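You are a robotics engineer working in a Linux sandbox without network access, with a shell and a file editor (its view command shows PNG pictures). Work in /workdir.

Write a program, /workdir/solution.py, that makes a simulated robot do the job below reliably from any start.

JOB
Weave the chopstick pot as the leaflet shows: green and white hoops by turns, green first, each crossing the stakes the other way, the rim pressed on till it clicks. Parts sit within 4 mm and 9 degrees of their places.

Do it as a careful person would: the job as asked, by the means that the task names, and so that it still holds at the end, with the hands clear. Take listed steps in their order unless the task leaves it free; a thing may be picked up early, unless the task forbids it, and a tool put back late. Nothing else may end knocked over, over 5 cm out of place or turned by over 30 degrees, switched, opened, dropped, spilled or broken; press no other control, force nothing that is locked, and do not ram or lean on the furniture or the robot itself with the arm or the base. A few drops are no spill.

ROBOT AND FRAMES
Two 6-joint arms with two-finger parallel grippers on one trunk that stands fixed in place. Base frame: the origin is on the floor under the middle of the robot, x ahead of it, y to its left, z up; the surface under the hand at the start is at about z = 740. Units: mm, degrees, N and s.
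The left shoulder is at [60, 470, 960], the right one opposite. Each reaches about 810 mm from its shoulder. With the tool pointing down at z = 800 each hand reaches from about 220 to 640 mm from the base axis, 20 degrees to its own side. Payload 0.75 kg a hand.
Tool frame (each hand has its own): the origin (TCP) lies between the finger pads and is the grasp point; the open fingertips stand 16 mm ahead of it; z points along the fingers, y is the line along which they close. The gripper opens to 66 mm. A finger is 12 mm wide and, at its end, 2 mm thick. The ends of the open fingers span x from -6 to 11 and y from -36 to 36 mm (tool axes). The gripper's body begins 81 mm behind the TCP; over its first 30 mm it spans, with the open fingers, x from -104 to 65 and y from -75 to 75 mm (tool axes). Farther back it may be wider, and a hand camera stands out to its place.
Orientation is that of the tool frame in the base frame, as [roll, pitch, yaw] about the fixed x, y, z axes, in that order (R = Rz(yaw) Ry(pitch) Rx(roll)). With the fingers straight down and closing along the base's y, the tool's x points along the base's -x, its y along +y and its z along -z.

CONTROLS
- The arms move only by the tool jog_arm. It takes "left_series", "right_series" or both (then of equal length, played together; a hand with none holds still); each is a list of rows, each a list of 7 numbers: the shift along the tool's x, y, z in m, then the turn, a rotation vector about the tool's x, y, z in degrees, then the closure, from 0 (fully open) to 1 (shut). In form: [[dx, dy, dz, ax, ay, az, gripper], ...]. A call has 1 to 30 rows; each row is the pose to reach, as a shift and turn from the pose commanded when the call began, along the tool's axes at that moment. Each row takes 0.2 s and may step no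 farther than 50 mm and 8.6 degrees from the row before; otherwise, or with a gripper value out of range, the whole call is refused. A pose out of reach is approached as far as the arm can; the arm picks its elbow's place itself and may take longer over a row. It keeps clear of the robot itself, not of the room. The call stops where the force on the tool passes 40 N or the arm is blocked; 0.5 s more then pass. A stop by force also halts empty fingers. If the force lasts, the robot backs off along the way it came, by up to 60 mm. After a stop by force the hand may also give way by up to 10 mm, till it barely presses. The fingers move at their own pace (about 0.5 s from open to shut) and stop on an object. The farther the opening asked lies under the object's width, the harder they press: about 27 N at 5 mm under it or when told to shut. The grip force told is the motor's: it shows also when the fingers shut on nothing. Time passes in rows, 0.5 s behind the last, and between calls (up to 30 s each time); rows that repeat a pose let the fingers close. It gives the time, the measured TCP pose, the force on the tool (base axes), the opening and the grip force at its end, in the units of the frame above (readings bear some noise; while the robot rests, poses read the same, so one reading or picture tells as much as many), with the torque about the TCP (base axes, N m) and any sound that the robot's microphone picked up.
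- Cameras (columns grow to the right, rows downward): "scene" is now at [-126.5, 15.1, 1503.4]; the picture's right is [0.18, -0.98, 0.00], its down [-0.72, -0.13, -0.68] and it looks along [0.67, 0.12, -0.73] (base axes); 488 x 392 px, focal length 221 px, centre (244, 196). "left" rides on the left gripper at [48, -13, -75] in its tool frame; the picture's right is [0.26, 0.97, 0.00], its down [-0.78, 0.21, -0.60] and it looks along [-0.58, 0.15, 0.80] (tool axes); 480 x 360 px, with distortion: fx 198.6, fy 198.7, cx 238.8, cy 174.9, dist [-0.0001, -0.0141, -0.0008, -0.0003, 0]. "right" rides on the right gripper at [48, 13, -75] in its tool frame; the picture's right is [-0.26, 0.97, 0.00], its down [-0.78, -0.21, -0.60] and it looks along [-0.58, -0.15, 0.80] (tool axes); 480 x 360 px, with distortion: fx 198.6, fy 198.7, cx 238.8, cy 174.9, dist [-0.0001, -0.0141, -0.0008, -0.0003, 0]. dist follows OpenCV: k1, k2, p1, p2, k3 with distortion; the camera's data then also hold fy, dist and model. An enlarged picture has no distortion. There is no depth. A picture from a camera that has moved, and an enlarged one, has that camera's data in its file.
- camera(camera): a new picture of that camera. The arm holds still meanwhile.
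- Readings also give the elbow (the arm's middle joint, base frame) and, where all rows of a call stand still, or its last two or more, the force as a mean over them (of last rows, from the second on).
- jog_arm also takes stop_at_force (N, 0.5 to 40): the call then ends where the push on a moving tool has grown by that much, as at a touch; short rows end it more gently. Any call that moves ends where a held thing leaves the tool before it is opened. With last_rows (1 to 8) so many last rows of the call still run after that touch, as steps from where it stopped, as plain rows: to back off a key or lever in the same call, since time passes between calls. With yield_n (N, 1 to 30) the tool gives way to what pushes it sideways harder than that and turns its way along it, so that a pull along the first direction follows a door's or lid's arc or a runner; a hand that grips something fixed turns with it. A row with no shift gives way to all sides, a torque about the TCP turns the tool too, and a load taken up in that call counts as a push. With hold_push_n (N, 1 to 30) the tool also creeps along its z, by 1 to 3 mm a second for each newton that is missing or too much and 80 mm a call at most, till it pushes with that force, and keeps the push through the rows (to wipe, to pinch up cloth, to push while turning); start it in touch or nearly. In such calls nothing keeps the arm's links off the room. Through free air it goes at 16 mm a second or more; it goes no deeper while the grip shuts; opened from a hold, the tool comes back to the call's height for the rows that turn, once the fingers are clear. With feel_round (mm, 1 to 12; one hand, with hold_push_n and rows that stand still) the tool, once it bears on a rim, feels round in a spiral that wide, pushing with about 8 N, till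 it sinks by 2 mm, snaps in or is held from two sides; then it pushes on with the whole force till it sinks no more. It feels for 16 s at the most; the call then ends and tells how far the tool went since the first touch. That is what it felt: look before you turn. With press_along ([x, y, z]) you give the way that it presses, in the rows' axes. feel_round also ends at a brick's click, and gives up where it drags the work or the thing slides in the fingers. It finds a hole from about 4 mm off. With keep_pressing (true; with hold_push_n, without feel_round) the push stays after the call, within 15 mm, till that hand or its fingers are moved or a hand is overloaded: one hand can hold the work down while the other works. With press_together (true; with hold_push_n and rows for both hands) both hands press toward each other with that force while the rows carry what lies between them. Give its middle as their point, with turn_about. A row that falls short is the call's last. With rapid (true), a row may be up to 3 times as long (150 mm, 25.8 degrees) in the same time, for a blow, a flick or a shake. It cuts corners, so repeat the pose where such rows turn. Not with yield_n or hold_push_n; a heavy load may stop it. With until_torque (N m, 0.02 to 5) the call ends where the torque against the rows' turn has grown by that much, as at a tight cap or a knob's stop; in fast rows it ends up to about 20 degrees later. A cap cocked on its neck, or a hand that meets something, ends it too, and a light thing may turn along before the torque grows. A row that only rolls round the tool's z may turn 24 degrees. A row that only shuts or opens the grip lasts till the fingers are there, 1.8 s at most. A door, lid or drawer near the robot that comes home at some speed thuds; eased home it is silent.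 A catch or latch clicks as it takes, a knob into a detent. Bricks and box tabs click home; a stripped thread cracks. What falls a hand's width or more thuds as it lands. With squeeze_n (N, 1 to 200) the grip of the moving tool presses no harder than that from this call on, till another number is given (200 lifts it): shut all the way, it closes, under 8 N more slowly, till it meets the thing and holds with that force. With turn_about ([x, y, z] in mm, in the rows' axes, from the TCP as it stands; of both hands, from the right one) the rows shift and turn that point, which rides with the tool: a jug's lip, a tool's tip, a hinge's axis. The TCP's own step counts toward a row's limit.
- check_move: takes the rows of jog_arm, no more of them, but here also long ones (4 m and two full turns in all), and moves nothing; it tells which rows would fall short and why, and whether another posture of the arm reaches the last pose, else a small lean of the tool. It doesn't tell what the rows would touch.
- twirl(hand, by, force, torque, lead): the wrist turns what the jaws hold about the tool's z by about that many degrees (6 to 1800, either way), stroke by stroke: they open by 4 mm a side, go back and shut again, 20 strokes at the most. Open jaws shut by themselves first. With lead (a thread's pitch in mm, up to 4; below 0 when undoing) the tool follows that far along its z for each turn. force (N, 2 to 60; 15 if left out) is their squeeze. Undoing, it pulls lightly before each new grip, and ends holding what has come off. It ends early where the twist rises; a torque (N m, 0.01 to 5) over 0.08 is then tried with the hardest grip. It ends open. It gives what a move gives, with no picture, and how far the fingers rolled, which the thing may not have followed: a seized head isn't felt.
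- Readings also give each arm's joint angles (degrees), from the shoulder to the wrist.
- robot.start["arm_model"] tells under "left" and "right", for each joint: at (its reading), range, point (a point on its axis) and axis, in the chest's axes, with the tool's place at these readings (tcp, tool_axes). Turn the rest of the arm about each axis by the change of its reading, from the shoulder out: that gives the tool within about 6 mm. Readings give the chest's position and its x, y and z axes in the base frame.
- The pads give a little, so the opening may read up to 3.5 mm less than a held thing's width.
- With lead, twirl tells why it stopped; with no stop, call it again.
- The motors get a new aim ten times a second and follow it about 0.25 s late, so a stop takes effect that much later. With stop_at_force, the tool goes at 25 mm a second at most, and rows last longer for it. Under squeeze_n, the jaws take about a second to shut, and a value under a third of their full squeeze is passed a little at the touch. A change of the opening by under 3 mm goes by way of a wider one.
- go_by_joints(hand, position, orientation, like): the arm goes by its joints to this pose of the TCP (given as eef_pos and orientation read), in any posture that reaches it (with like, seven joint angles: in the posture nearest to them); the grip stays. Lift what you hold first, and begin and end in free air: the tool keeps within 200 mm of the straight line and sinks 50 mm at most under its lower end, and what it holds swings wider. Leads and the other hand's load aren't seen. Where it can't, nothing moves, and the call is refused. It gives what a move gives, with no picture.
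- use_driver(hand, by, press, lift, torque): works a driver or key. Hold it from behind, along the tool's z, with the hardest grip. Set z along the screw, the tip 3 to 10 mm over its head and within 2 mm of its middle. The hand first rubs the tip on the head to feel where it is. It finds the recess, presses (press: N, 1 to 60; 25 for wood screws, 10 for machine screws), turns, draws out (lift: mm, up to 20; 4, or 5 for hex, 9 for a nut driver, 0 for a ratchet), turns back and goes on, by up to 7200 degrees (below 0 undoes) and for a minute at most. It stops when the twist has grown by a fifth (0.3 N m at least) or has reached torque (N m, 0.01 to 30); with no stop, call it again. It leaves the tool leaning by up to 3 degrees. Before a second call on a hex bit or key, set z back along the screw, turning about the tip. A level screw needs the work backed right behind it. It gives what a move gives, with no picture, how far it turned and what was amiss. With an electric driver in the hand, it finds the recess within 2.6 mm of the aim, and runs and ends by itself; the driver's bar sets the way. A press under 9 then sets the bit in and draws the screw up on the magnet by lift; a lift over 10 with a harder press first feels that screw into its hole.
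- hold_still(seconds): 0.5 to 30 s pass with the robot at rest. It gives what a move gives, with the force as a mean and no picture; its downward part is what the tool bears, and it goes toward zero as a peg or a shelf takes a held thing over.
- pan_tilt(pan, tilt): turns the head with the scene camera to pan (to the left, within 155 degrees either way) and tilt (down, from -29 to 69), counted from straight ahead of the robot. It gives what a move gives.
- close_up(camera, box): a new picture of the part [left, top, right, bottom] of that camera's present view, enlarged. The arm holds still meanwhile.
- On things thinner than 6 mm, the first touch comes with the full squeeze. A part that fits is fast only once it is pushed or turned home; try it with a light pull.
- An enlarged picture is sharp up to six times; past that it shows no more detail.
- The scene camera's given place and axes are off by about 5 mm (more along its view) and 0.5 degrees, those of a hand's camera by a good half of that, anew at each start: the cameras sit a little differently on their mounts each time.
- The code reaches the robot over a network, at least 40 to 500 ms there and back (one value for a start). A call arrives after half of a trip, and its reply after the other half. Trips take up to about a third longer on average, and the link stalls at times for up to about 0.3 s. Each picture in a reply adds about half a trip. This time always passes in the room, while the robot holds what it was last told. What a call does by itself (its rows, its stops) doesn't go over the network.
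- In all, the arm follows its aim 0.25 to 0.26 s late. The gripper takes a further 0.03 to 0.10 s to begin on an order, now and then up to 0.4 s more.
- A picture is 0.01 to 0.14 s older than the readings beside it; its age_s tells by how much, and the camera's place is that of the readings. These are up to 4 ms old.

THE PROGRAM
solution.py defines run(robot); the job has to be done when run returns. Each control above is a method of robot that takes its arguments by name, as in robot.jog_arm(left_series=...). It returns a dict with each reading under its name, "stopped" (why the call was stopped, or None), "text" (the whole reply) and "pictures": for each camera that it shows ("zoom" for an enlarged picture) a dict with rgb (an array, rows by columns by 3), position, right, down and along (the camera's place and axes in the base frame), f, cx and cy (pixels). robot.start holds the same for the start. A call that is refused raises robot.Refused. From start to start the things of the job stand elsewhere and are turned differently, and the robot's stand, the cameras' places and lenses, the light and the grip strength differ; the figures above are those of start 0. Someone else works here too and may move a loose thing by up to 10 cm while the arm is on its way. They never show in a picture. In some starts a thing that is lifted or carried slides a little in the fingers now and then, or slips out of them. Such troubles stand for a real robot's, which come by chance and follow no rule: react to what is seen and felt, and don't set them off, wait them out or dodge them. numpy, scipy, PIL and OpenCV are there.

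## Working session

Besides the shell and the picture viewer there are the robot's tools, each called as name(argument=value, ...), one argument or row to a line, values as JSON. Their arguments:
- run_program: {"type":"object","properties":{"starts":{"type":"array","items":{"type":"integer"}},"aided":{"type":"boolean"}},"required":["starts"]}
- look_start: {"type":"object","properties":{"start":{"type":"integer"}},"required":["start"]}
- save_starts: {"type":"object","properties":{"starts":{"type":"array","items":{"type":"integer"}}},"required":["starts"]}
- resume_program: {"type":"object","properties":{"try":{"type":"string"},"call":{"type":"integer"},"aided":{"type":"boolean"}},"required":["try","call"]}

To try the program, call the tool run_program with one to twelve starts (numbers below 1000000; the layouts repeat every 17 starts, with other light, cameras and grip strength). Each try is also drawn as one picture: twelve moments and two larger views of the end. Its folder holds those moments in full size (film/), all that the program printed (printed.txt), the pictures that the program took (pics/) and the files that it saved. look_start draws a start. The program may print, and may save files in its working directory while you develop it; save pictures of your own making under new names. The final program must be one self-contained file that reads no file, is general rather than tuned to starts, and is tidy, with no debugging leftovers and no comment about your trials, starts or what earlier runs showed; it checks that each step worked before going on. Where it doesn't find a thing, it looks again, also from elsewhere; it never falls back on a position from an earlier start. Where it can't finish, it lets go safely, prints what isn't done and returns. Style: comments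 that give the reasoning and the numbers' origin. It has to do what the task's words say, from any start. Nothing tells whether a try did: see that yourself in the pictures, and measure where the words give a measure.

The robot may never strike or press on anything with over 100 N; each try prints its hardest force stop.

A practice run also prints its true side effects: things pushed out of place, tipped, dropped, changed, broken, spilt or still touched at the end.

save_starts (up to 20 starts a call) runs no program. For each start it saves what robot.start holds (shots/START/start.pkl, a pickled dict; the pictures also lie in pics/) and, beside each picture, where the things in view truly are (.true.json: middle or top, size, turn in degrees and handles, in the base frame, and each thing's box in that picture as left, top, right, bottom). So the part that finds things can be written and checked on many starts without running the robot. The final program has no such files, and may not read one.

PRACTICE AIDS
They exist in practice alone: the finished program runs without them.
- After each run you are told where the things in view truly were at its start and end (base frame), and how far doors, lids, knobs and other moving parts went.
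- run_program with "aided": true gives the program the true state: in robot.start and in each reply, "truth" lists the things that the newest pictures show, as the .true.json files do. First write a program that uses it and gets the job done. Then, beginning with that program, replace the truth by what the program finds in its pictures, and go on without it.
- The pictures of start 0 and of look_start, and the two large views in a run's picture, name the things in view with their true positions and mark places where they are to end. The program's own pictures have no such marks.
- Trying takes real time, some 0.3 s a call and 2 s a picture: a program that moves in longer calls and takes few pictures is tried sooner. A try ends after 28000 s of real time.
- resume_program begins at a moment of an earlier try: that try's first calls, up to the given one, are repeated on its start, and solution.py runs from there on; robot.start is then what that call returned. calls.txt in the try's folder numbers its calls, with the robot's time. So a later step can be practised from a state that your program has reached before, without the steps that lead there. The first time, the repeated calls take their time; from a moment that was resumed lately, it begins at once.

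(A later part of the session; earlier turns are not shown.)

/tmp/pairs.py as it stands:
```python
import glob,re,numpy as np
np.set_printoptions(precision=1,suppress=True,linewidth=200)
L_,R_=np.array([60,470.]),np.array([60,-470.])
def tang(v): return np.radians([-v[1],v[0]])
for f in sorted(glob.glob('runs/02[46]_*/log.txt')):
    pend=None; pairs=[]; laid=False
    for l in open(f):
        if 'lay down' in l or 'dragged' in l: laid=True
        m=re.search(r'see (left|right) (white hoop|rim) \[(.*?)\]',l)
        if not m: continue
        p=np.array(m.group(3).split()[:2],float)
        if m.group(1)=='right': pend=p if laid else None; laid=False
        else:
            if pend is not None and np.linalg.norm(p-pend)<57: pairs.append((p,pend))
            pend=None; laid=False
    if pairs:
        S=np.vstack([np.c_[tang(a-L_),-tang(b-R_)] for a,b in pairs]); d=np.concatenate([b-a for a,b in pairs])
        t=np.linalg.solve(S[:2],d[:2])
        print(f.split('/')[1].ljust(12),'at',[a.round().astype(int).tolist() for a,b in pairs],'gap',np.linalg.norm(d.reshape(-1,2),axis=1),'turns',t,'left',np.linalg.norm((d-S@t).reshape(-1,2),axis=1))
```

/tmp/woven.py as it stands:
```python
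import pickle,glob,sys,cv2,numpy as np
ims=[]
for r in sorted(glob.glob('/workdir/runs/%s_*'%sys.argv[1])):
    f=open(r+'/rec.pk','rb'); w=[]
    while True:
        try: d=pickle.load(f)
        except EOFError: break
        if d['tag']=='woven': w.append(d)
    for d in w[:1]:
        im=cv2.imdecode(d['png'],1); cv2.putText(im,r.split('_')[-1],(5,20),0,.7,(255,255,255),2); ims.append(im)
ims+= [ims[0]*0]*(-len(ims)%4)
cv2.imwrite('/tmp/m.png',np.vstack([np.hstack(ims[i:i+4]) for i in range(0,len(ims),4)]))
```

run_program(
  starts=[31,32,33,34,35,36,37,38,39,40,41,42],
)

```text
start 31: the program ran to its end; ended at 1690 s after 714 calls; force stops 0; side effects: none; picture: runs/027_start31/film.png
truly, at the start (base frame, mm): wooden pot foot middle [454.0, 93.0, 753.0], turned 69.0 degrees; bamboo stake middle [275.0, 176.0, 821.0], turned -90.0 degrees; bamboo stake middle [275.0, 152.0, 821.0], turned -90.0 degrees; bamboo stake middle [275.0, 120.0, 821.0], turned -90.0 degrees; bamboo stake middle [275.0, 96.0, 821.0], turned -90.0 degrees; bamboo stake middle [275.0, 64.0, 821.0], turned -90.0 degrees; bamboo stake middle [275.0, 40.0, 821.0], turned -90.0 degrees; bamboo stake middle [275.0, 12.0, 821.0], turned -90.0 degrees; bamboo stake middle [275.0, -20.0, 821.0], turned -90.0 degrees; strap hoop middle [296.0, 299.0, 747.0], turned -151.0 degrees; strap hoop middle [269.0, -121.0, 747.0], turned 82.0 degrees; strap hoop middle [361.0, 463.0, 747.0], turned -20.0 degrees; strap hoop middle [335.0, -252.0, 747.0], turned -20.0 degrees; strap hoop middle [454.0, 247.0, 747.0], turned -171.0 degrees; strap hoop middle [423.0, -129.0, 747.0], turned 16.0 degrees; strap hoop middle [482.0, 373.0, 747.0], turned 11.0 degrees
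truly, at the end (base frame, mm): wooden pot foot middle [395.0, 119.0, 753.0], turned 73.0 degrees; bamboo stake middle [412.0, 86.0, 819.0], turned -62.0 degrees; bamboo stake middle [431.0, 108.0, 819.0], turned 163.0 degrees; bamboo stake middle [384.0, 83.0, 819.0], turned -107.0 degrees; bamboo stake middle [428.0, 137.0, 819.0], turned -152.0 degrees; bamboo stake middle [361.0, 102.0, 819.0], turned -152.0 degrees; bamboo stake middle [406.0, 155.0, 819.0], turned -107.0 degrees; bamboo stake middle [358.0, 131.0, 819.0], turned 163.0 degrees; bamboo stake middle [377.0, 153.0, 819.0], turned 118.0 degrees; strap hoop middle [394.0, 120.0, 803.0], turned -153.0 degrees; strap hoop middle [394.0, 119.0, 788.0], turned 76.0 degrees; strap hoop middle [394.0, 119.0, 863.0], turned 30.0 degrees; strap hoop middle [393.0, 120.0, 848.0], turned -17.0 degrees; strap hoop middle [394.0, 118.0, 773.0], turned -153.0 degrees; strap hoop middle [394.0, 118.0, 818.0], turned -18.0 degrees; strap hoop middle [393.0, 120.0, 833.0], turned 28.0 degrees
The pot is woven, and its rim has clicked.
calls 714 time 1690.3

start 32: the program ran to its end; ended at 1367 s after 635 calls; force stops 0; side effects: none; picture: runs/027_start32/film.png
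truly, at the start (base frame, mm): wooden pot foot middle [409.0, 137.0, 753.0], turned 170.0 degrees; bamboo stake middle [221.0, 259.0, 821.0], turned -90.0 degrees; bamboo stake middle [222.0, 235.0, 821.0], turned -90.0 degrees; bamboo stake middle [222.0, 203.0, 821.0], turned -90.0 degrees; bamboo stake middle [222.0, 179.0, 821.0], turned -90.0 degrees; bamboo stake middle [222.0, 147.0, 821.0], turned -90.0 degrees; bamboo stake middle [222.0, 123.0, 821.0], turned -90.0 degrees; bamboo stake middle [222.0, 95.0, 821.0], turned -90.0 degrees; bamboo stake middle [222.0, 63.0, 821.0], turned -90.0 degrees; strap hoop middle [221.0, 336.0, 747.0], turned -89.0 degrees; strap hoop middle [235.0, -32.0, 747.0], turned 42.0 degrees; strap hoop middle [231.0, 455.0, 747.0], turned 47.0 degrees; strap hoop middle [295.0, -306.0, 747.0], turned -21.0 degrees; strap hoop middle [362.0, 338.0, 747.0], turned 66.0 degrees; strap hoop middle [368.0, -85.0, 747.0], turned -17.0 degrees; strap hoop middle [364.0, 508.0, 747.0], turned 14.0 degrees
truly, at the end (base frame, mm): wooden pot foot middle [404.0, 143.0, 753.0], turned 171.0 degrees; bamboo stake middle [427.0, 112.0, 819.0], turned -54.0 degrees; bamboo stake middle [442.0, 137.0, 819.0], turned 172.0 degrees; bamboo stake middle [398.0, 105.0, 819.0], turned -99.0 degrees; bamboo stake middle [435.0, 165.0, 819.0], turned -144.0 degrees; bamboo stake middle [374.0, 120.0, 819.0], turned -144.0 degrees; bamboo stake middle [410.0, 180.0, 819.0], turned -99.0 degrees; bamboo stake middle [366.0, 148.0, 819.0], turned 171.0 degrees; bamboo stake middle [381.0, 173.0, 819.0], turned 126.0 degrees; strap hoop middle [403.0, 144.0, 863.0], turned -55.0 degrees; strap hoop middle [404.0, 144.0, 788.0], turned 81.0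 degrees; strap hoop middle [404.0, 144.0, 833.0], turned 125.0 degrees; strap hoop middle [403.0, 144.0, 848.0], turned -10.0 degrees; strap hoop middle [405.0, 142.0, 773.0], turned 43.0 degrees; strap hoop middle [404.0, 144.0, 818.0], turned -9.0 degrees; strap hoop middle [403.0, 143.0, 803.0], turned 36.0 degrees
Trying again: the white hoop is not seen in the fingers.
The pot is woven, and its rim has clicked.
calls 635 time 1366.7

start 33: the program ran to its end; ended at 1674 s after 704 calls; force stops 0; side effects: none; picture: runs/027_start33/film.png
truly, at the start (base frame, mm): wooden pot foot middle [489.0, 231.0, 753.0], turned -8.0 degrees; bamboo stake middle [295.0, 353.0, 821.0], turned -104.0 degrees; bamboo stake middle [290.0, 330.0, 821.0], turned -104.0 degrees; bamboo stake middle [282.0, 299.0, 821.0], turned -104.0 degrees; bamboo stake middle [276.0, 275.0, 821.0], turned -104.0 degrees; bamboo stake middle [269.0, 245.0, 821.0], turned -104.0 degrees; bamboo stake middle [263.0, 221.0, 821.0], turned -104.0 degrees; bamboo stake middle [256.0, 194.0, 821.0], turned -104.0 degrees; bamboo stake middle [249.0, 163.0, 821.0], turned -104.0 degrees; strap hoop middle [401.0, 348.0, 747.0], turned -179.0 degrees; strap hoop middle [290.0, 11.0, 747.0], turned -96.0 degrees; strap hoop middle [301.0, 482.0, 747.0], turned -39.0 degrees; strap hoop middle [345.0, -153.0, 747.0], turned -27.0 degrees; strap hoop middle [554.0, 391.0, 747.0], turned 177.0 degrees; strap hoop middle [462.0, 86.0, 747.0], turned -9.0 degrees; strap hoop middle [428.0, 546.0, 747.0], turned 175.0 degrees
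truly, at the end (base frame, mm): wooden pot foot middle [481.0, 235.0, 753.0], turned -7.0 degrees; bamboo stake middle [518.0, 231.0, 819.0], turned 173.0 degrees; bamboo stake middle [505.0, 206.0, 819.0], turned -52.0 degrees; bamboo stake middle [477.0, 198.0, 819.0], turned -97.0 degrees; bamboo stake middle [511.0, 259.0, 819.0], turned -142.0 degrees; bamboo stake middle [452.0, 211.0, 819.0], turned -142.0 degrees; bamboo stake middle [486.0, 273.0, 819.0], turned -97.0 degrees; bamboo stake middle [443.0, 240.0, 819.0], turned 173.0 degrees; bamboo stake middle [457.0, 265.0, 819.0], turned 128.0 degrees; strap hoop middle [479.0, 235.0, 863.0], turned 129.0 degrees; strap hoop middle [481.0, 236.0, 788.0], turned -96.0 degrees; strap hoop middle [482.0, 236.0, 773.0], turned -52.0 degrees; strap hoop middle [479.0, 236.0, 848.0], turned -7.0 degrees; strap hoop middle [482.0, 236.0, 803.0], turned -143.0 degrees; strap hoop middle [480.0, 236.0, 818.0], turned -9.0 degrees; strap hoop middle [479.0, 236.0, 833.0], turned -142.0 degrees
Trying again: the rim has not clicked.
The pot is woven, and its rim has clicked.
calls 704 time 1674.2

start 34: the program ran to its end; ended at 1626 s after 683 calls; force stops 0; side effects: none; picture: runs/027_start34/film.png
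truly, at the start (base frame, mm): wooden pot foot middle [526.0, 181.0, 753.0], turned 86.0 degrees; bamboo stake middle [310.0, 258.0, 821.0], turned -68.0 degrees; bamboo stake middle [319.0, 235.0, 821.0], turned -68.0 degrees; bamboo stake middle [331.0, 206.0, 821.0], turned -68.0 degrees; bamboo stake middle [340.0, 183.0, 821.0], turned -68.0 degrees; bamboo stake middle [351.0, 154.0, 821.0], turned -68.0 degrees; bamboo stake middle [360.0, 131.0, 821.0], turned -68.0 degrees; bamboo stake middle [371.0, 105.0, 821.0], turned -68.0 degrees; bamboo stake middle [382.0, 76.0, 821.0], turned -68.0 degrees; strap hoop middle [316.0, 427.0, 747.0], turned 166.0 degrees; strap hoop middle [322.0, -92.0, 747.0], turned 7.0 degrees; strap hoop middle [352.0, 580.0, 747.0], turned -101.0 degrees; strap hoop middle [358.0, -214.0, 747.0], turned 179.0 degrees; strap hoop middle [576.0, 378.0, 747.0], turned -9.0 degrees; strap hoop middle [449.0, -60.0, 747.0], turned -26.0 degrees; strap hoop middle [583.0, 504.0, 747.0], turned -68.0 degrees
truly, at the end (base frame, mm): wooden pot foot middle [488.0, 218.0, 753.0], turned 87.0 degrees; bamboo stake middle [514.0, 189.0, 819.0], turned -48.0 degrees; bamboo stake middle [526.0, 216.0, 819.0], turned 177.0 degrees; bamboo stake middle [486.0, 180.0, 819.0], turned -93.0 degrees; bamboo stake middle [516.0, 243.0, 819.0], turned -138.0 degrees; bamboo stake middle [460.0, 192.0, 819.0], turned -138.0 degrees; bamboo stake middle [490.0, 255.0, 819.0], turned -92.0 degrees; bamboo stake middle [450.0, 220.0, 819.0], turned 177.0 degrees; bamboo stake middle [463.0, 246.0, 819.0], turned 132.0 degrees; strap hoop middle [488.0, 218.0, 773.0], turned 132.0 degrees; strap hoop middle [489.0, 218.0, 788.0], turned -2.0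 degrees; strap hoop middle [486.0, 218.0, 863.0], turned -138.0 degrees; strap hoop middle [487.0, 216.0, 848.0], turned 178.0 degrees; strap hoop middle [487.0, 217.0, 833.0], turned -48.0 degrees; strap hoop middle [486.0, 218.0, 818.0], turned -93.0 degrees; strap hoop middle [487.0, 218.0, 803.0], turned -49.0 degrees
Trying again: the green hoop is not where it was.
The pot is woven, and its rim has clicked.
calls 683 time 1625.6

start 35: the program ran to its end; ended at 1746 s after 834 calls; force stops 0; side effects: none; picture: runs/027_start35/film.png
truly, at the start (base frame, mm): wooden pot foot middle [438.0, 22.0, 753.0], turned 45.0 degrees; bamboo stake middle [294.0, 195.0, 821.0], turned -89.0 degrees; bamboo stake middle [294.0, 171.0, 821.0], turned -89.0 degrees; bamboo stake middle [295.0, 139.0, 821.0], turned -89.0 degrees; bamboo stake middle [295.0, 115.0, 821.0], turned -89.0 degrees; bamboo stake middle [296.0, 83.0, 821.0], turned -89.0 degrees; bamboo stake middle [296.0, 59.0, 821.0], turned -89.0 degrees; bamboo stake middle [296.0, 31.0, 821.0], turned -89.0 degrees; bamboo stake middle [297.0, -1.0, 821.0], turned -89.0 degrees; strap hoop middle [338.0, 317.0, 747.0], turned -114.0 degrees; strap hoop middle [331.0, -155.0, 747.0], turned 81.0 degrees; strap hoop middle [368.0, 491.0, 747.0], turned -136.0 degrees; strap hoop middle [424.0, -289.0, 747.0], turned -63.0 degrees; strap hoop middle [615.0, 86.0, 747.0], turned 129.0 degrees; strap hoop middle [458.0, -152.0, 747.0], turned -7.0 degrees; strap hoop middle [495.0, 397.0, 747.0], turned 2.0 degrees
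truly, at the end (base frame, mm): wooden pot foot middle [394.0, 116.0, 753.0], turned 46.0 degrees; bamboo stake middle [421.0, 90.0, 819.0], turned -44.0 degrees; bamboo stake middle [395.0, 78.0, 819.0], turned -89.0 degrees; bamboo stake middle [431.0, 117.0, 819.0], turned -178.0 degrees; bamboo stake middle [367.0, 88.0, 819.0], turned -134.0 degrees; bamboo stake middle [419.0, 143.0, 819.0], turned -134.0 degrees; bamboo stake middle [355.0, 115.0, 819.0], turned -179.0 degrees; bamboo stake middle [393.0, 154.0, 819.0], turned -89.0 degrees; bamboo stake middle [366.0, 142.0, 819.0], turned 137.0 degrees; strap hoop middle [393.0, 116.0, 833.0], turned -176.0 degrees; strap hoop middle [393.0, 115.0, 788.0], turned 137.0 degrees; strap hoop middle [393.0, 116.0, 773.0], turned -179.0 degrees; strap hoop middle [392.0, 114.0, 848.0], turned -42.0 degrees; strap hoop middle [392.0, 115.0, 863.0], turned 92.0 degrees; strap hoop middle [393.0, 115.0, 818.0], turned -43.0 degrees; strap hoop middle [392.0, 116.0, 803.0], turned 2.0 degrees
Trying again: the white hoop is not where it was.
The pot is woven, and its rim has clicked.
calls 834 time 1746.4

start 36: the program ran to its end; ended at 1581 s after 742 calls; force stops 0; side effects: none; picture: runs/027_start36/film.png
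truly, at the start (base frame, mm): wooden pot foot middle [452.0, 67.0, 753.0], turned -174.0 degrees; bamboo stake middle [277.0, 233.0, 821.0], turned -96.0 degrees; bamboo stake middle [274.0, 208.0, 821.0], turned -96.0 degrees; bamboo stake middle [271.0, 177.0, 821.0], turned -96.0 degrees; bamboo stake middle [268.0, 153.0, 821.0], turned -96.0 degrees; bamboo stake middle [265.0, 121.0, 821.0], turned -96.0 degrees; bamboo stake middle [262.0, 97.0, 821.0], turned -96.0 degrees; bamboo stake middle [259.0, 69.0, 821.0], turned -96.0 degrees; bamboo stake middle [256.0, 38.0, 821.0], turned -96.0 degrees; strap hoop middle [411.0, 208.0, 747.0], turned 19.0 degrees; strap hoop middle [301.0, -96.0, 747.0], turned -88.0 degrees; strap hoop middle [332.0, 422.0, 747.0], turned -93.0 degrees; strap hoop middle [292.0, -298.0, 747.0], turned -54.0 degrees; strap hoop middle [573.0, 310.0, 747.0], turned -60.0 degrees; strap hoop middle [446.0, -160.0, 747.0], turned 5.0 degrees; strap hoop middle [439.0, 424.0, 747.0], turned -93.0 degrees
truly, at the end (base frame, mm): wooden pot foot middle [377.0, 88.0, 753.0], turned -169.0 degrees; bamboo stake middle [408.0, 68.0, 819.0], turned 146.0 degrees; bamboo stake middle [384.0, 52.0, 819.0], turned -78.0 degrees; bamboo stake middle [414.0, 96.0, 819.0], turned -168.0 degrees; bamboo stake middle [356.0, 57.0, 819.0], turned -124.0 degrees; bamboo stake middle [398.0, 120.0, 819.0], turned -123.0 degrees; bamboo stake middle [340.0, 80.0, 819.0], turned -169.0 degrees; bamboo stake middle [369.0, 126.0, 819.0], turned -78.0 degrees; bamboo stake middle [345.0, 110.0, 819.0], turned 147.0 degrees; strap hoop middle [376.0, 90.0, 803.0], turned 12.0 degrees; strap hoop middle [376.0, 90.0, 788.0], turned -123.0 degrees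; strap hoop middle [375.0, 90.0, 863.0], turned -78.0 degrees; strap hoop middle [376.0, 90.0, 848.0], turned -33.0 degrees; strap hoop middle [377.0, 89.0, 773.0], turned -78.0 degrees; strap hoop middle [377.0, 89.0, 818.0], turned -33.0 degrees; strap hoop middle [376.0, 90.0, 833.0], turned -168.0 degrees
The pot is woven, and its rim has clicked.
calls 742 time 1580.7

start 37: the program ran to its end; ended at 1314 s after 656 calls; force stops 0; side effects: none; picture: runs/027_start37/film.png
truly, at the start (base frame, mm): wooden pot foot middle [465.0, 210.0, 753.0], turned 4.0 degrees; bamboo stake middle [331.0, 222.0, 821.0], turned -115.0 degrees; bamboo stake middle [321.0, 200.0, 821.0], turned -115.0 degrees; bamboo stake middle [308.0, 172.0, 821.0], turned -115.0 degrees; bamboo stake middle [297.0, 149.0, 821.0], turned -115.0 degrees; bamboo stake middle [284.0, 121.0, 821.0], turned -115.0 degrees; bamboo stake middle [273.0, 99.0, 821.0], turned -115.0 degrees; bamboo stake middle [262.0, 73.0, 821.0], turned -115.0 degrees; bamboo stake middle [248.0, 45.0, 821.0], turned -115.0 degrees; strap hoop middle [261.0, 345.0, 747.0], turned -77.0 degrees; strap hoop middle [293.0, -44.0, 747.0], turned -84.0 degrees; strap hoop middle [310.0, 471.0, 747.0], turned 74.0 degrees; strap hoop middle [274.0, -171.0, 747.0], turned -36.0 degrees; strap hoop middle [450.0, 366.0, 747.0], turned 12.0 degrees; strap hoop middle [412.0, -49.0, 747.0], turned 170.0 degrees; strap hoop middle [575.0, 571.0, 747.0], turned -77.0 degrees
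truly, at the end (base frame, mm): wooden pot foot middle [458.0, 205.0, 753.0], turned 11.0 degrees; bamboo stake middle [489.0, 183.0, 819.0], turned -34.0 degrees; bamboo stake middle [495.0, 211.0, 819.0], turned -169.0 degrees; bamboo stake middle [465.0, 167.0, 819.0], turned -79.0 degrees; bamboo stake middle [479.0, 236.0, 819.0], turned -124.0 degrees; bamboo stake middle [436.0, 173.0, 819.0], turned -125.0 degrees; bamboo stake middle [420.0, 198.0, 819.0], turned -169.0 degrees; bamboo stake middle [451.0, 242.0, 819.0], turned -80.0 degrees; bamboo stake middle [426.0, 226.0, 819.0], turned 145.0 degrees; strap hoop middle [458.0, 205.0, 773.0], turned -80.0 degrees; strap hoop middle [458.0, 205.0, 788.0], turned -35.0 degrees; strap hoop middle [458.0, 206.0, 833.0], turned 10.0 degrees; strap hoop middle [457.0, 205.0, 848.0], turned -128.0 degrees; strap hoop middle [456.0, 204.0, 803.0], turned 11.0 degrees; strap hoop middle [456.0, 205.0, 818.0], turned 146.0 degrees; strap hoop middle [457.0, 205.0, 863.0], turned -168.0 degrees
The pot is woven, and its rim has clicked.
calls 656 time 1314.3

start 38: the program ran to its end; ended at 1567 s after 771 calls; force stops 0; side effects: none; picture: runs/027_start38/film.png
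truly, at the start (base frame, mm): wooden pot foot middle [371.0, 114.0, 753.0], turned -22.0 degrees; bamboo stake middle [250.0, 137.0, 821.0], turned -86.0 degrees; bamboo stake middle [251.0, 113.0, 821.0], turned -86.0 degrees; bamboo stake middle [253.0, 81.0, 821.0], turned -86.0 degrees; bamboo stake middle [255.0, 57.0, 821.0], turned -86.0 degrees; bamboo stake middle [257.0, 26.0, 821.0], turned -86.0 degrees; bamboo stake middle [259.0, 1.0, 821.0], turned -86.0 degrees; bamboo stake middle [261.0, -27.0, 821.0], turned -86.0 degrees; bamboo stake middle [263.0, -58.0, 821.0], turned -86.0 degrees; strap hoop middle [280.0, 245.0, 747.0], turned -101.0 degrees; strap hoop middle [241.0, -162.0, 747.0], turned -74.0 degrees; strap hoop middle [266.0, 413.0, 747.0], turned 43.0 degrees; strap hoop middle [237.0, -309.0, 747.0], turned -54.0 degrees; strap hoop middle [497.0, 257.0, 747.0], turned 98.0 degrees; strap hoop middle [353.0, -41.0, 747.0], turned 171.0 degrees; strap hoop middle [523.0, 373.0, 747.0], turned 92.0 degrees
truly, at the end (base frame, mm): wooden pot foot middle [368.0, 119.0, 753.0], turned -20.0 degrees; bamboo stake middle [384.0, 85.0, 819.0], turned -65.0 degrees; bamboo stake middle [404.0, 106.0, 819.0], turned 160.0 degrees; bamboo stake middle [355.0, 84.0, 819.0], turned -110.0 degrees; bamboo stake middle [403.0, 135.0, 819.0], turned -155.0 degrees; bamboo stake middle [334.0, 104.0, 819.0], turned -155.0 degrees; bamboo stake middle [382.0, 155.0, 819.0], turned -110.0 degrees; bamboo stake middle [333.0, 133.0, 819.0], turned 160.0 degrees; bamboo stake middle [353.0, 154.0, 819.0], turned 114.0 degrees; strap hoop middle [369.0, 121.0, 833.0], turned -65.0 degrees; strap hoop middle [370.0, 120.0, 818.0], turned -111.0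 degrees; strap hoop middle [368.0, 119.0, 773.0], turned 25.0 degrees; strap hoop middle [370.0, 121.0, 848.0], turned -110.0 degrees; strap hoop middle [369.0, 121.0, 803.0], turned 114.0 degrees; strap hoop middle [368.0, 120.0, 788.0], turned 154.0 degrees; strap hoop middle [368.0, 121.0, 863.0], turned 115.0 degrees
The pot is woven, and its rim has clicked.
calls 771 time 1567.1

start 39: the program ran to its end; ended at 1547 s after 749 calls; force stops 0; side effects: none; picture: runs/027_start39/film.png
truly, at the start (base frame, mm): wooden pot foot middle [582.0, 120.0, 753.0], turned -68.0 degrees; bamboo stake middle [445.0, 201.0, 821.0], turned -92.0 degrees; bamboo stake middle [444.0, 176.0, 821.0], turned -92.0 degrees; bamboo stake middle [443.0, 145.0, 821.0], turned -92.0 degrees; bamboo stake middle [442.0, 120.0, 821.0], turned -92.0 degrees; bamboo stake middle [441.0, 89.0, 821.0], turned -92.0 degrees; bamboo stake middle [441.0, 64.0, 821.0], turned -92.0 degrees; bamboo stake middle [440.0, 36.0, 821.0], turned -92.0 degrees; bamboo stake middle [439.0, 5.0, 821.0], turned -92.0 degrees; strap hoop middle [354.0, 283.0, 747.0], turned -88.0 degrees; strap hoop middle [320.0, 0.0, 747.0], turned -63.0 degrees; strap hoop middle [327.0, 408.0, 747.0], turned 79.0 degrees; strap hoop middle [335.0, -292.0, 747.0], turned 54.0 degrees; strap hoop middle [532.0, 367.0, 747.0], turned 155.0 degrees; strap hoop middle [446.0, -115.0, 747.0], turned -14.0 degrees; strap hoop middle [493.0, 499.0, 747.0], turned -46.0 degrees
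truly, at the end (base frame, mm): wooden pot foot middle [522.0, 278.0, 753.0], turned -67.0 degrees; bamboo stake middle [558.0, 263.0, 819.0], turned -22.0 degrees; bamboo stake middle [557.0, 293.0, 819.0], turned -157.0 degrees; bamboo stake middle [537.0, 243.0, 819.0], turned -67.0 degrees; bamboo stake middle [537.0, 313.0, 819.0], turned -112.0 degrees; bamboo stake middle [508.0, 243.0, 819.0], turned -112.0 degrees; bamboo stake middle [508.0, 313.0, 819.0], turned -67.0 degrees; bamboo stake middle [487.0, 263.0, 819.0], turned -157.0 degrees; bamboo stake middle [487.0, 292.0, 819.0], turned 158.0 degrees; strap hoop middle [521.0, 278.0, 863.0], turned -64.0 degrees; strap hoop middle [522.0, 278.0, 788.0], turned -23.0 degrees; strap hoop middle [521.0, 279.0, 833.0], turned 23.0 degrees; strap hoop middle [521.0, 279.0, 848.0], turned 158.0 degrees; strap hoop middle [521.0, 278.0, 803.0], turned -68.0 degrees; strap hoop middle [522.0, 278.0, 818.0], turned 67.0 degrees; strap hoop middle [523.0, 278.0, 773.0], turned -67.0 degrees
The pot is woven, and its rim has clicked.
calls 749 time 1547.0

start 40: the program ran to its end; ended at 1712 s after 866 calls; force stops 0; side effects: none; picture: runs/027_start40/film.png
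truly, at the start (base frame, mm): wooden pot foot middle [551.0, 144.0, 753.0], turned -178.0 degrees; bamboo stake middle [316.0, 141.0, 821.0], turned -95.0 degrees; bamboo stake middle [313.0, 117.0, 821.0], turned -95.0 degrees; bamboo stake middle [310.0, 86.0, 821.0], turned -95.0 degrees; bamboo stake middle [308.0, 61.0, 821.0], turned -95.0 degrees; bamboo stake middle [305.0, 30.0, 821.0], turned -95.0 degrees; bamboo stake middle [303.0, 5.0, 821.0], turned -95.0 degrees; bamboo stake middle [300.0, -22.0, 821.0], turned -95.0 degrees; bamboo stake middle [297.0, -54.0, 821.0], turned -95.0 degrees; strap hoop middle [303.0, 245.0, 747.0], turned -88.0 degrees; strap hoop middle [278.0, -162.0, 747.0], turned -87.0 degrees; strap hoop middle [290.0, 382.0, 747.0], turned 117.0 degrees; strap hoop middle [268.0, -319.0, 747.0], turned -37.0 degrees; strap hoop middle [420.0, 153.0, 747.0], turned -153.0 degrees; strap hoop middle [409.0, -89.0, 747.0], turned -17.0 degrees; strap hoop middle [462.0, 425.0, 747.0], turned 154.0 degrees
truly, at the end (base frame, mm): wooden pot foot middle [503.0, 241.0, 753.0], turned 162.0 degrees; bamboo stake middle [539.0, 229.0, 819.0], turned 162.0 degrees; bamboo stake middle [520.0, 207.0, 819.0], turned -63.0 degrees; bamboo stake middle [537.0, 258.0, 819.0], turned -153.0 degrees; bamboo stake middle [492.0, 205.0, 819.0], turned -108.0 degrees; bamboo stake middle [515.0, 277.0, 819.0], turned -108.0 degrees; bamboo stake middle [469.0, 223.0, 819.0], turned -153.0 degrees; bamboo stake middle [486.0, 275.0, 819.0], turned -63.0 degrees; bamboo stake middle [467.0, 253.0, 819.0], turned 162.0 degrees; strap hoop middle [501.0, 240.0, 863.0], turned 161.0 degrees; strap hoop middle [502.0, 240.0, 818.0], turned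 -153.0 degrees; strap hoop middle [502.0, 241.0, 773.0], turned 71.0 degrees; strap hoop middle [501.0, 241.0, 848.0], turned -61.0 degrees; strap hoop middle [501.0, 241.0, 833.0], turned 162.0 degrees; strap hoop middle [503.0, 242.0, 788.0], turned -63.0 degrees; strap hoop middle [503.0, 242.0, 803.0], turned 72.0 degrees
Trying again: the rim is not in the fingers.
Trying again: the rim has not clicked.
The pot is woven, and its rim has clicked.
calls 866 time 1711.6

start 41: the program ran to its end; ended at 1619 s after 734 calls; force stops 0; side effects: none; picture: runs/027_start41/film.png
truly, at the start (base frame, mm): wooden pot foot middle [431.0, 101.0, 753.0], turned -73.0 degrees; bamboo stake middle [318.0, 288.0, 821.0], turned -96.0 degrees; bamboo stake middle [316.0, 264.0, 821.0], turned -96.0 degrees; bamboo stake middle [312.0, 233.0, 821.0], turned -96.0 degrees; bamboo stake middle [309.0, 208.0, 821.0], turned -96.0 degrees; bamboo stake middle [306.0, 177.0, 821.0], turned -96.0 degrees; bamboo stake middle [303.0, 153.0, 821.0], turned -96.0 degrees; bamboo stake middle [300.0, 125.0, 821.0], turned -96.0 degrees; bamboo stake middle [297.0, 94.0, 821.0], turned -96.0 degrees; strap hoop middle [407.0, 231.0, 747.0], turned -178.0 degrees; strap hoop middle [399.0, -152.0, 747.0], turned -46.0 degrees; strap hoop middle [342.0, 495.0, 747.0], turned -80.0 degrees; strap hoop middle [339.0, -289.0, 747.0], turned 153.0 degrees; strap hoop middle [537.0, 278.0, 747.0], turned -68.0 degrees; strap hoop middle [448.0, -26.0, 747.0], turned -100.0 degrees; strap hoop middle [559.0, 419.0, 747.0], turned -141.0 degrees
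truly, at the end (base frame, mm): wooden pot foot middle [421.0, 112.0, 753.0], turned -73.0 degrees; bamboo stake middle [454.0, 94.0, 819.0], turned 152.0 degrees; bamboo stake middle [432.0, 76.0, 819.0], turned -73.0 degrees; bamboo stake middle [458.0, 123.0, 819.0], turned -163.0 degrees; bamboo stake middle [403.0, 79.0, 819.0], turned -118.0 degrees; bamboo stake middle [440.0, 146.0, 819.0], turned -118.0 degrees; bamboo stake middle [385.0, 101.0, 819.0], turned -163.0 degrees; bamboo stake middle [410.0, 149.0, 819.0], turned -73.0 degrees; bamboo stake middle [388.0, 130.0, 819.0], turned 152.0 degrees; strap hoop middle [421.0, 111.0, 863.0], turned -164.0 degrees; strap hoop middle [420.0, 113.0, 818.0], turned -29.0 degrees; strap hoop middle [422.0, 114.0, 833.0], turned -73.0 degrees; strap hoop middle [421.0, 112.0, 848.0], turned 152.0 degrees; strap hoop middle [422.0, 113.0, 773.0], turned -72.0 degrees; strap hoop middle [422.0, 112.0, 788.0], turned -28.0 degrees; strap hoop middle [420.0, 114.0, 803.0], turned -163.0 degrees
Trying again: the fingers missed the white hoop.
The pot is woven, and its rim has clicked.
calls 734 time 1619.3

start 42: the program ran to its end; ended at 1638 s after 756 calls; force stops 0; side effects: none; picture: runs/027_start42/film.png
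truly, at the start (base frame, mm): wooden pot foot middle [404.0, 167.0, 753.0], turned 152.0 degrees; bamboo stake middle [250.0, 304.0, 821.0], turned -99.0 degrees; bamboo stake middle [246.0, 280.0, 821.0], turned -99.0 degrees; bamboo stake middle [241.0, 249.0, 821.0], turned -99.0 degrees; bamboo stake middle [237.0, 225.0, 821.0], turned -99.0 degrees; bamboo stake middle [232.0, 194.0, 821.0], turned -99.0 degrees; bamboo stake middle [228.0, 170.0, 821.0], turned -99.0 degrees; bamboo stake middle [223.0, 142.0, 821.0], turned -99.0 degrees; bamboo stake middle [218.0, 111.0, 821.0], turned -99.0 degrees; strap hoop middle [250.0, 431.0, 747.0], turned -109.0 degrees; strap hoop middle [259.0, 0.0, 747.0], turned -90.0 degrees; strap hoop middle [250.0, 642.0, 747.0], turned -157.0 degrees; strap hoop middle [246.0, -212.0, 747.0], turned -113.0 degrees; strap hoop middle [400.0, 341.0, 747.0], turned 136.0 degrees; strap hoop middle [380.0, 18.0, 747.0], turned 149.0 degrees; strap hoop middle [411.0, 532.0, 747.0], turned -43.0 degrees
truly, at the end (base frame, mm): wooden pot foot middle [397.0, 173.0, 753.0], turned 156.0 degrees; bamboo stake middle [432.0, 157.0, 819.0], turned 156.0 degrees; bamboo stake middle [412.0, 137.0, 820.0], turned -69.0 degrees; bamboo stake middle [433.0, 187.0, 819.0], turned -159.0 degrees; bamboo stake middle [382.0, 138.0, 819.0], turned -114.0 degrees; bamboo stake middle [413.0, 207.0, 819.0], turned -114.0 degrees; bamboo stake middle [362.0, 159.0, 819.0], turned -159.0 degrees; bamboo stake middle [384.0, 208.0, 819.0], turned -69.0 degrees; bamboo stake middle [363.0, 188.0, 819.0], turned 156.0 degrees; strap hoop middle [396.0, 173.0, 833.0], turned -69.0 degrees; strap hoop middle [397.0, 172.0, 788.0], turned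 -109.0 degrees; strap hoop middle [399.0, 171.0, 863.0], turned -158.0 degrees; strap hoop middle [398.0, 171.0, 848.0], turned -115.0 degrees; strap hoop middle [396.0, 172.0, 803.0], turned 111.0 degrees; strap hoop middle [397.0, 171.0, 818.0], turned 156.0 degrees; strap hoop middle [396.0, 173.0, 773.0], turned -66.0 degrees
The pot is woven, and its rim has clicked.
calls 756 time 1637.4
```

```bash
cd /workdir; sed -i "s|im=cv2.imdecode(d\['png'\],1);|im=np.ascontiguousarray(cv2.imdecode(d['png'],1)[...,::-1]);|" /tmp/woven.py; python3 /tmp/woven.py 027; sed -i 's/02\[46\]_/027_/' /tmp/pairs.py; python3 /tmp/pairs.py | sed 's/ at .* gap/ gap/; s/turns.*//'; grep -h "waists" runs/027_*/log.txt | tr '\n' '|'
```

```text
027_start31  gap [4.9 4.5 4.8 3.4] 
027_start32  gap [2.9 5.4 3.4] 
027_start33  gap [3.2 1.9] 
027_start34  gap [6.9 4.2] 
027_start35  gap [12.7 12.8 14.1 14.6] 
027_start36  gap [0.9 5.  1.3] 
027_start37  gap [ 9.1 10. ] 
027_start38  gap [6.8 6.5 4.9 6.7] 
027_start39  gap [3.7 3.6 3.9] 
027_start40  gap [17.3 16.4 15.3  8.7] 
027_start41  gap [8.5 2.6 2.  6.8 4. ] 
027_start42  gap [2.6 3.4] 
  33    93 waists [-2.48 -1.13] 3 2|  32    84 waists [1.75 0.54] 3 3|  32    95 waists [ 0.62 -0.98] 4 3|  32    94 waists [ 0.69 -3.66] 4 4|  32    84 waists [ 0.19 -0.15] 3 2|  32    83 waists [0.04 0.39] 2 2|  32    83 waists [0.79 3.02] 4 4|  33    81 waists [ 0.13 -1.46] 2 1|  33    87 waists [-0.7  -2.17] 2 2|  32    79 waists [ 0.11 -2.74] 2 1|  32    86 waists [ 1.64 -1.48] 3 3|  32    88 waists [ 1.71 -1.51] 4 3|
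```

View /tmp/m.png

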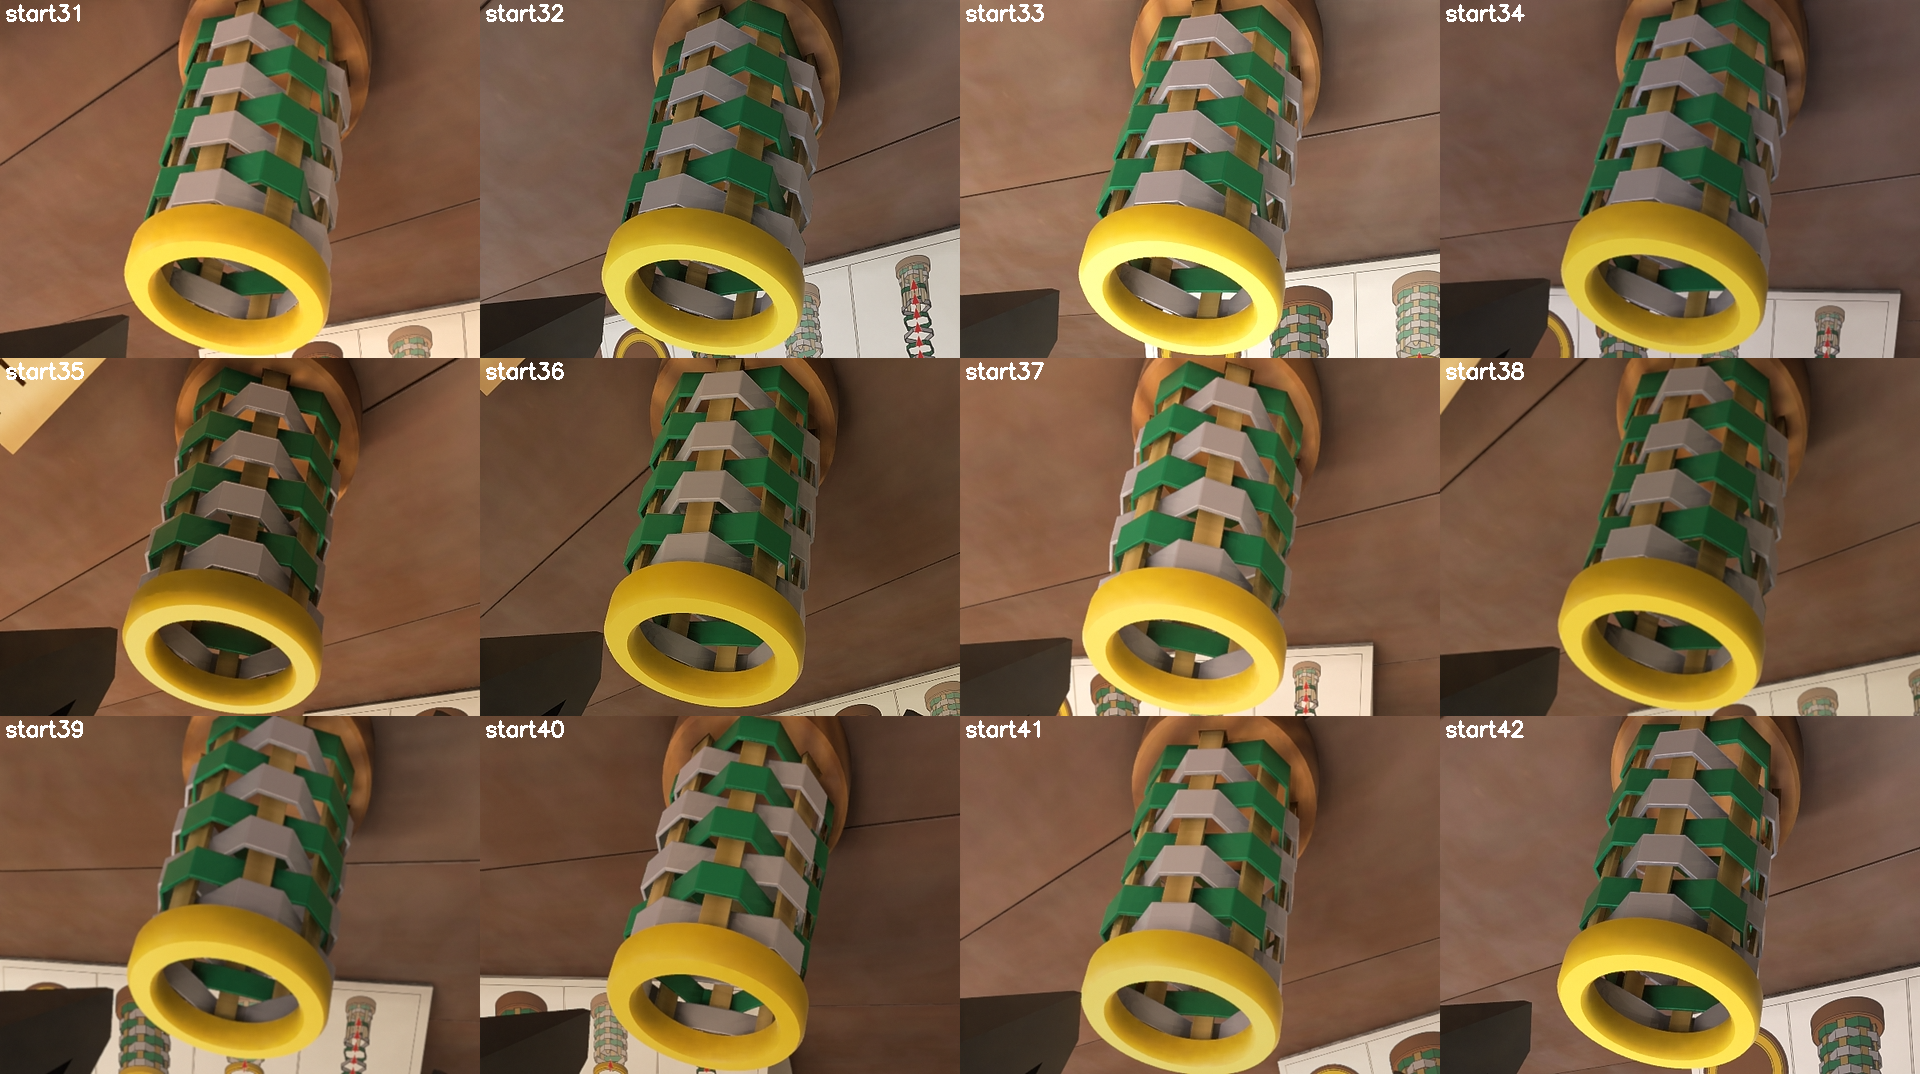

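```bash
cd /workdir; for s in 33 40; do echo == $s; n=$(grep -n "weave 8" runs/027_start$s/log.txt | head -1 | cut -d: -f1); sed -n "$((n-3)),\$p" runs/027_start$s/log.txt | grep -v "trim\|--- step\|rise" | cut -c1-150 | head -48; done
```

```text
== 33
 581  1413   at [ 0.5  -0.36  0.35  0.05  0.18 -0.11]
 584  1417     held rim [-0.52 -0.09 -0.56  1.28  0.01 -3.48] 0.94 11.7
 584  1417 weave 8 rim 690 [-32.73  38.28  67.79  -1.13  72.15  -2.79] side [ 3.8  37.57  4.91]
 586  1424     see left foot [481.25 243.85 765.9   -0.27  -0.07  42.91] moved [-0.76  0.07 -1.15  0.09  0.05 -0.45] 0.55 [ 0.53 -0.47  0.76  0.63  0.
 588  1428     held rim [-0.67  0.07 -0.25  0.11 -1.26  0.04] 0.91 11.7
 589  1428     past [-1.09 -0.08  0.    0.    0.   -0.  ] 0.46
 591  1434     past [-0.57  2.09  0.    0.   -0.   -0.  ] 0.82
 591  1434      poised [ 1.83 -2.36] 17.42
 594  1440     past [-0.33  1.94  0.    0.    0.   -0.  ] 0.75
 594  1440      poised [-0.05  0.12] 15.7
 594  1440    poised [ 0.92 -0.7  15.69 -1.26 -1.28 -0.02]
 595  1442    down [-0.11  0.58 -4.33  0.39  0.33 -0.01] [-7.3  4.6  2.1]
 596  1442     held rim [ 0.39  0.49 -0.62 -0.2  -0.13 -0.77] 0.85 11.7
 596  1442    seen [ 0.17  0.84 -4.95  0.14  0.21 -0.78] -5.12 -4.79
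 596  1442    deep [ 0.17  0.84 -4.95  0.14  0.21 -0.78] [-7.3  4.6  2.1]
 600  1451   rim [ 0.19  0.42 -1.47 -0.72 -0.21 -0.  ] 0.78
 604  1461   press 10 0 [ 0.07  1.38  2.84 -0.27  0.31  0.01] [ 7.6 -2.7 14. ] 
 606  1463   rim [-0.79 -0.14 -0.18 -0.09 -1.16  3.94] 0.72
 610  1473   press 10 12 [ 0.31 -0.22  2.42 -0.07  0.42 -0.08] [-5.7  3.1  8.2] 
 612  1475   rim [-0.12  0.94  0.15  0.32 -1.07  0.09] 0.78
 616  1485   press 10 -12 [1.39 0.17 2.38 0.13 0.13 0.02] [-3.3  2.1  8.6] 
 618  1488   rim [-0.14 -0.56  0.58  0.62 -1.01  4.35] 0.74
 622  1498   press 16 0 [ 1.56  0.62  3.31 -0.07  0.22  0.1 ] [ 4.3 -1.1 15.9] 
 624  1500   rim [-0.29  0.13 -0.42  0.16 -1.23  0.64] 0.76
 628  1510   press 16 12 [ 1.67 -0.17  3.14 -0.17  0.21 -0.21] [ 4.1 -2.1 17.5] 
 630  1512   rim [-0.13  0.87 -0.77 -1.4  -2.15 -0.16] 0.79
 634  1522   press 16 -12 [-0.37 -0.26  2.27 -0.06 -0.08  0.08] [ 7.  -4.5 18.1] 
 636  1525   rim [-0.21  0.2  -0.46 -3.35 -1.53 -0.01] 0.73
 640  1534   press 22 0 [-0.54  0.46  1.86 -0.16 -0.08 -0.22] [ 1.9  0.  18. ] 
 642  1537   rim [ 0.28 -0.32  0.85 -1.37 -0.34  0.  ] 0.83
 646  1546   press 22 12 [ 0.74  0.66  3.07 -0.06  0.12  0.11] [ 2.8 -2.5 20.4] 
 648  1549   rim [-0.12  0.64 -0.55 -1.39 -1.8   0.3 ] 0.8
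 652  1559   press 22 -12 [ 1.38  0.32  1.92 -0.06 -0.08 -0.  ] [ 9.5 -5.4 26. ] 
 654  1561   rim [-1.04 -1.43  0.41  0.16 -1.45 -4.  ] 0.74
 654  1561 lift rim [-24.93  38.73  69.13   0.82  71.03   1.55] [  3. -38.   4.]
 656  1565   rim [ 0.86 -0.17 -1.29 -1.78  0.47 -0.03] 0.79
 658  1571   at [ 0.49 -0.06 -0.41 -0.2  -0.14 -0.15]
 661  1575     held rim [-0.29  0.26  1.22  1.77  0.19 -0.46] 0.89 12.8
 661  1575 TROUBLE the rim has not clicked
 663  1581 lay down [375.   535.   754.     0.     0.    78.69]
 666  1591   down [ 0.48 -0.03 -1.58  0.11  0.01 -0.12] [-1.4  0.  10.6]
 669  1595     see left rim [375.14 535.81 754.24  -0.41  -0.25  79.24] moved [ 0.41  0.41  3.25 -0.94 -0.11  0.37] 0.92 [ 0.5   0.57 -0.08  0.56  0.3
 669  1595   options [np.float64(1.0)]
 669  1595 take rim left False lean 0.0 [  4.74  33.13 115.06  -0.92  30.57  -4.49]
 671  1601     see left rim [373.46 533.29 754.35   0.51  -0.22  79.18] moved [-1.53  0.93  0.69  0.81 -0.82  0.4 ] 0.93 [ 0.56  0.47  0.18  0.08  0.1
 673  1604     see left rim [375.84 533.64 754.2    0.45  -0.16  79.47] moved [ 0.04  0.12 -1.03  0.22  0.19  0.21] 0.92 [ 0.55  0.51 -0.2   0.16  0.2
 675  1610   at [-0.95  0.48 -0.67 -0.09 -0.02  0.16]
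 678  1614     held rim [-1.8   2.94 -0.25  0.12 -0.3  -0.92] 0.95 12.6
== 40
 731  1476   at [-1.57  3.43 -2.59 -0.6  -0.15  0.08]
 734  1479     held rim [ 1.67  2.72 -1.68 -1.15 -1.53  0.08] 0.91 12.6
 734  1479 weave 8 rim 480 [-31.06  41.19  63.06  -2.95  74.51   3.14] side [ 4.54 37.25  3.09]
 736  1487     see left foot [499.2  243.48 765.9    0.17  -0.3  -19.37] moved [-0.09  0.72 -0.39  0.08 -0.08 -0.12] 0.57 [ 0.07  0.23 -0.01  0.72  0.
 738  1490     held rim [ 0.01 -0.14 -1.22 -1.45  0.57  3.62] 0.87 12.6
 739  1490     past [ 2.1  -0.33  0.   -0.   -0.    0.  ] 0.57
 745  1502     past [ 1.59  0.02 -0.   -0.   -0.    0.  ] 0.59
 745  1502      poised [ 1.15 -0.01] 17.18
 747  1505     past [ 1.79 -0.21 -0.   -0.   -0.    0.  ] 0.62
 747  1505      poised [-0.7 -0.3] 15.44
 747  1505    poised [-0.83 -0.24 15.44 -1.31  1.11  0.06]
 748  1507    down [ 0.24  0.47 -5.32  0.4  -0.43  0.04] [-15.    9.3  -2. ]
 749  1507     held rim [ 0.29 -0.33 -0.97  0.06 -0.8  -5.75] 0.85 12.6
 749  1507    seen [ 0.26  0.1  -6.3   0.46 -1.23 -5.75] -7.1 -5.48
 749  1507    deep [ 0.26  0.1  -6.3   0.46 -1.23 -5.75] [-15.    9.3  -2. ]
 753  1514   rim [-1.67 -0.84  0.03  0.83 -0.18  4.  ] 0.82
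 757  1522   press 10 0 [ 1.15  0.45  5.27  0.12  0.62 -0.18] [ 3.  -1.6  8.4] 
 759  1524   rim [-0.62  0.76 -2.67  0.78  0.08 -0.33] 0.81
 765  1536   press 10 12 [ 0.79 -0.12  3.49  0.01 -0.08 -0.07] [ 5.8 -2.8 15.3] 
 767  1538   rim [-0.42 -0.23  0.15  0.13  0.41  0.11] 0.8
 771  1546   press 10 -12 [-0.02 -0.31  3.51  0.11  0.22  0.25] [11.6 -6.7 16.4] 
 773  1548   rim [ 0.16  0.61 -0.4   0.47 -0.47 -0.  ] 0.78
 777  1556   press 16 0 [ 1.44  0.43  3.2  -0.   -0.48  0.06] [14.2 -7.6 23.2] 
 779  1558   rim [-0.5   0.41  0.24  0.81 -0.17 -0.53] 0.8
 783  1565   press 16 12 [ 1.2  -0.1   3.39  0.11 -0.18  0.02] [-0.9  1.5 14.6] 
 785  1567   rim [-1.45  0.1   0.29  0.   -1.46 -4.55] 0.79
 789  1575   press 16 -12 [ 0.69 -0.08  3.85  0.1  -0.08 -0.24] [ 4.1 -1.9 16.7] 
 791  1577   rim [ 1.25  0.91  0.34 -0.47  0.58 -0.01] 0.83
 795  1585   press 22 0 [ 0.97 -0.31  4.05  0.1  -0.08 -0.19] [14.9 -8.6 23.9] 
 797  1587   rim [-0.29 -0.36  1.04 -0.45  0.87 -0.31] 0.83
 802  1596   press 22 12 [ 1.18  0.19  5.62  0.13  0.42 -0.03] [13.4 -6.5 22.8] 
 804  1598   rim [-0.09 -0.32 -0.46 -0.45  0.91 -0.08] 0.78
 808  1606   press 22 -12 [-1.08 -0.22  4.76  0.21  0.42 -0.01] [ 6.8 -3.7 21.9] 
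 810  1608   rim [ 0.51  0.54 -0.54 -0.7   0.43  0.  ] 0.85
 810  1608 lift rim [-31.38  40.63  65.63  -1.52  72.98   9.34] [ 3. 38.  4.]
 812  1611   rim [-0.17 -0.94 -2.39  0.67 -1.35 -0.2 ] 0.82
 814  1616   at [ 2.55  0.36  1.74  0.1   0.26 -0.13]
 817  1619     held rim [-1.7   0.63 -3.02  1.79  0.02 -0.34] 0.89 12.4
 817  1619 TROUBLE the rim has not clicked
 819  1625 lay down [360.   355.   754.     0.     0.     1.17]
 822  1634   down [ 0.21 -0.3   0.06 -0.09  0.1  -0.19] [-1.6  1.3  7.9]
 825  1637     see left rim [358.16 354.56 754.34   0.2   -0.39   1.22] moved [ 0.38 -0.75  3.18  0.06 -0.94  0.2 ] 0.89 [ 0.06  0.73 -0.13  0.91  0.5
 825  1637   options [np.float64(1.0)]
 825  1637 take rim left False lean 0.0 [-28.17  32.84 115.49  -0.21  30.28  -8.49]
 827  1642     see left rim [355.94 355.49 754.43   0.11  -0.15   0.92] moved [ 0.05 -0.28  0.28 -0.07  0.27 -0.24] 0.91 [0.05 0.36 0.49 0.93 0.27 1.1
 829  1644     see left rim [359.44 353.75 754.25   0.28  -0.52   0.88] moved [-0.21  0.22 -0.32  0.21 -0.33 -0.08] 0.9 [ 0.06  0.81 -0.41  0.89  0.66
 832  1650   at [-0.82 -0.19  0.19 -0.05  0.12 -0.01]
 835  1654     held rim [-3.41 -0.   -0.66  1.32  1.41  0.12] 0.95 12.0
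```

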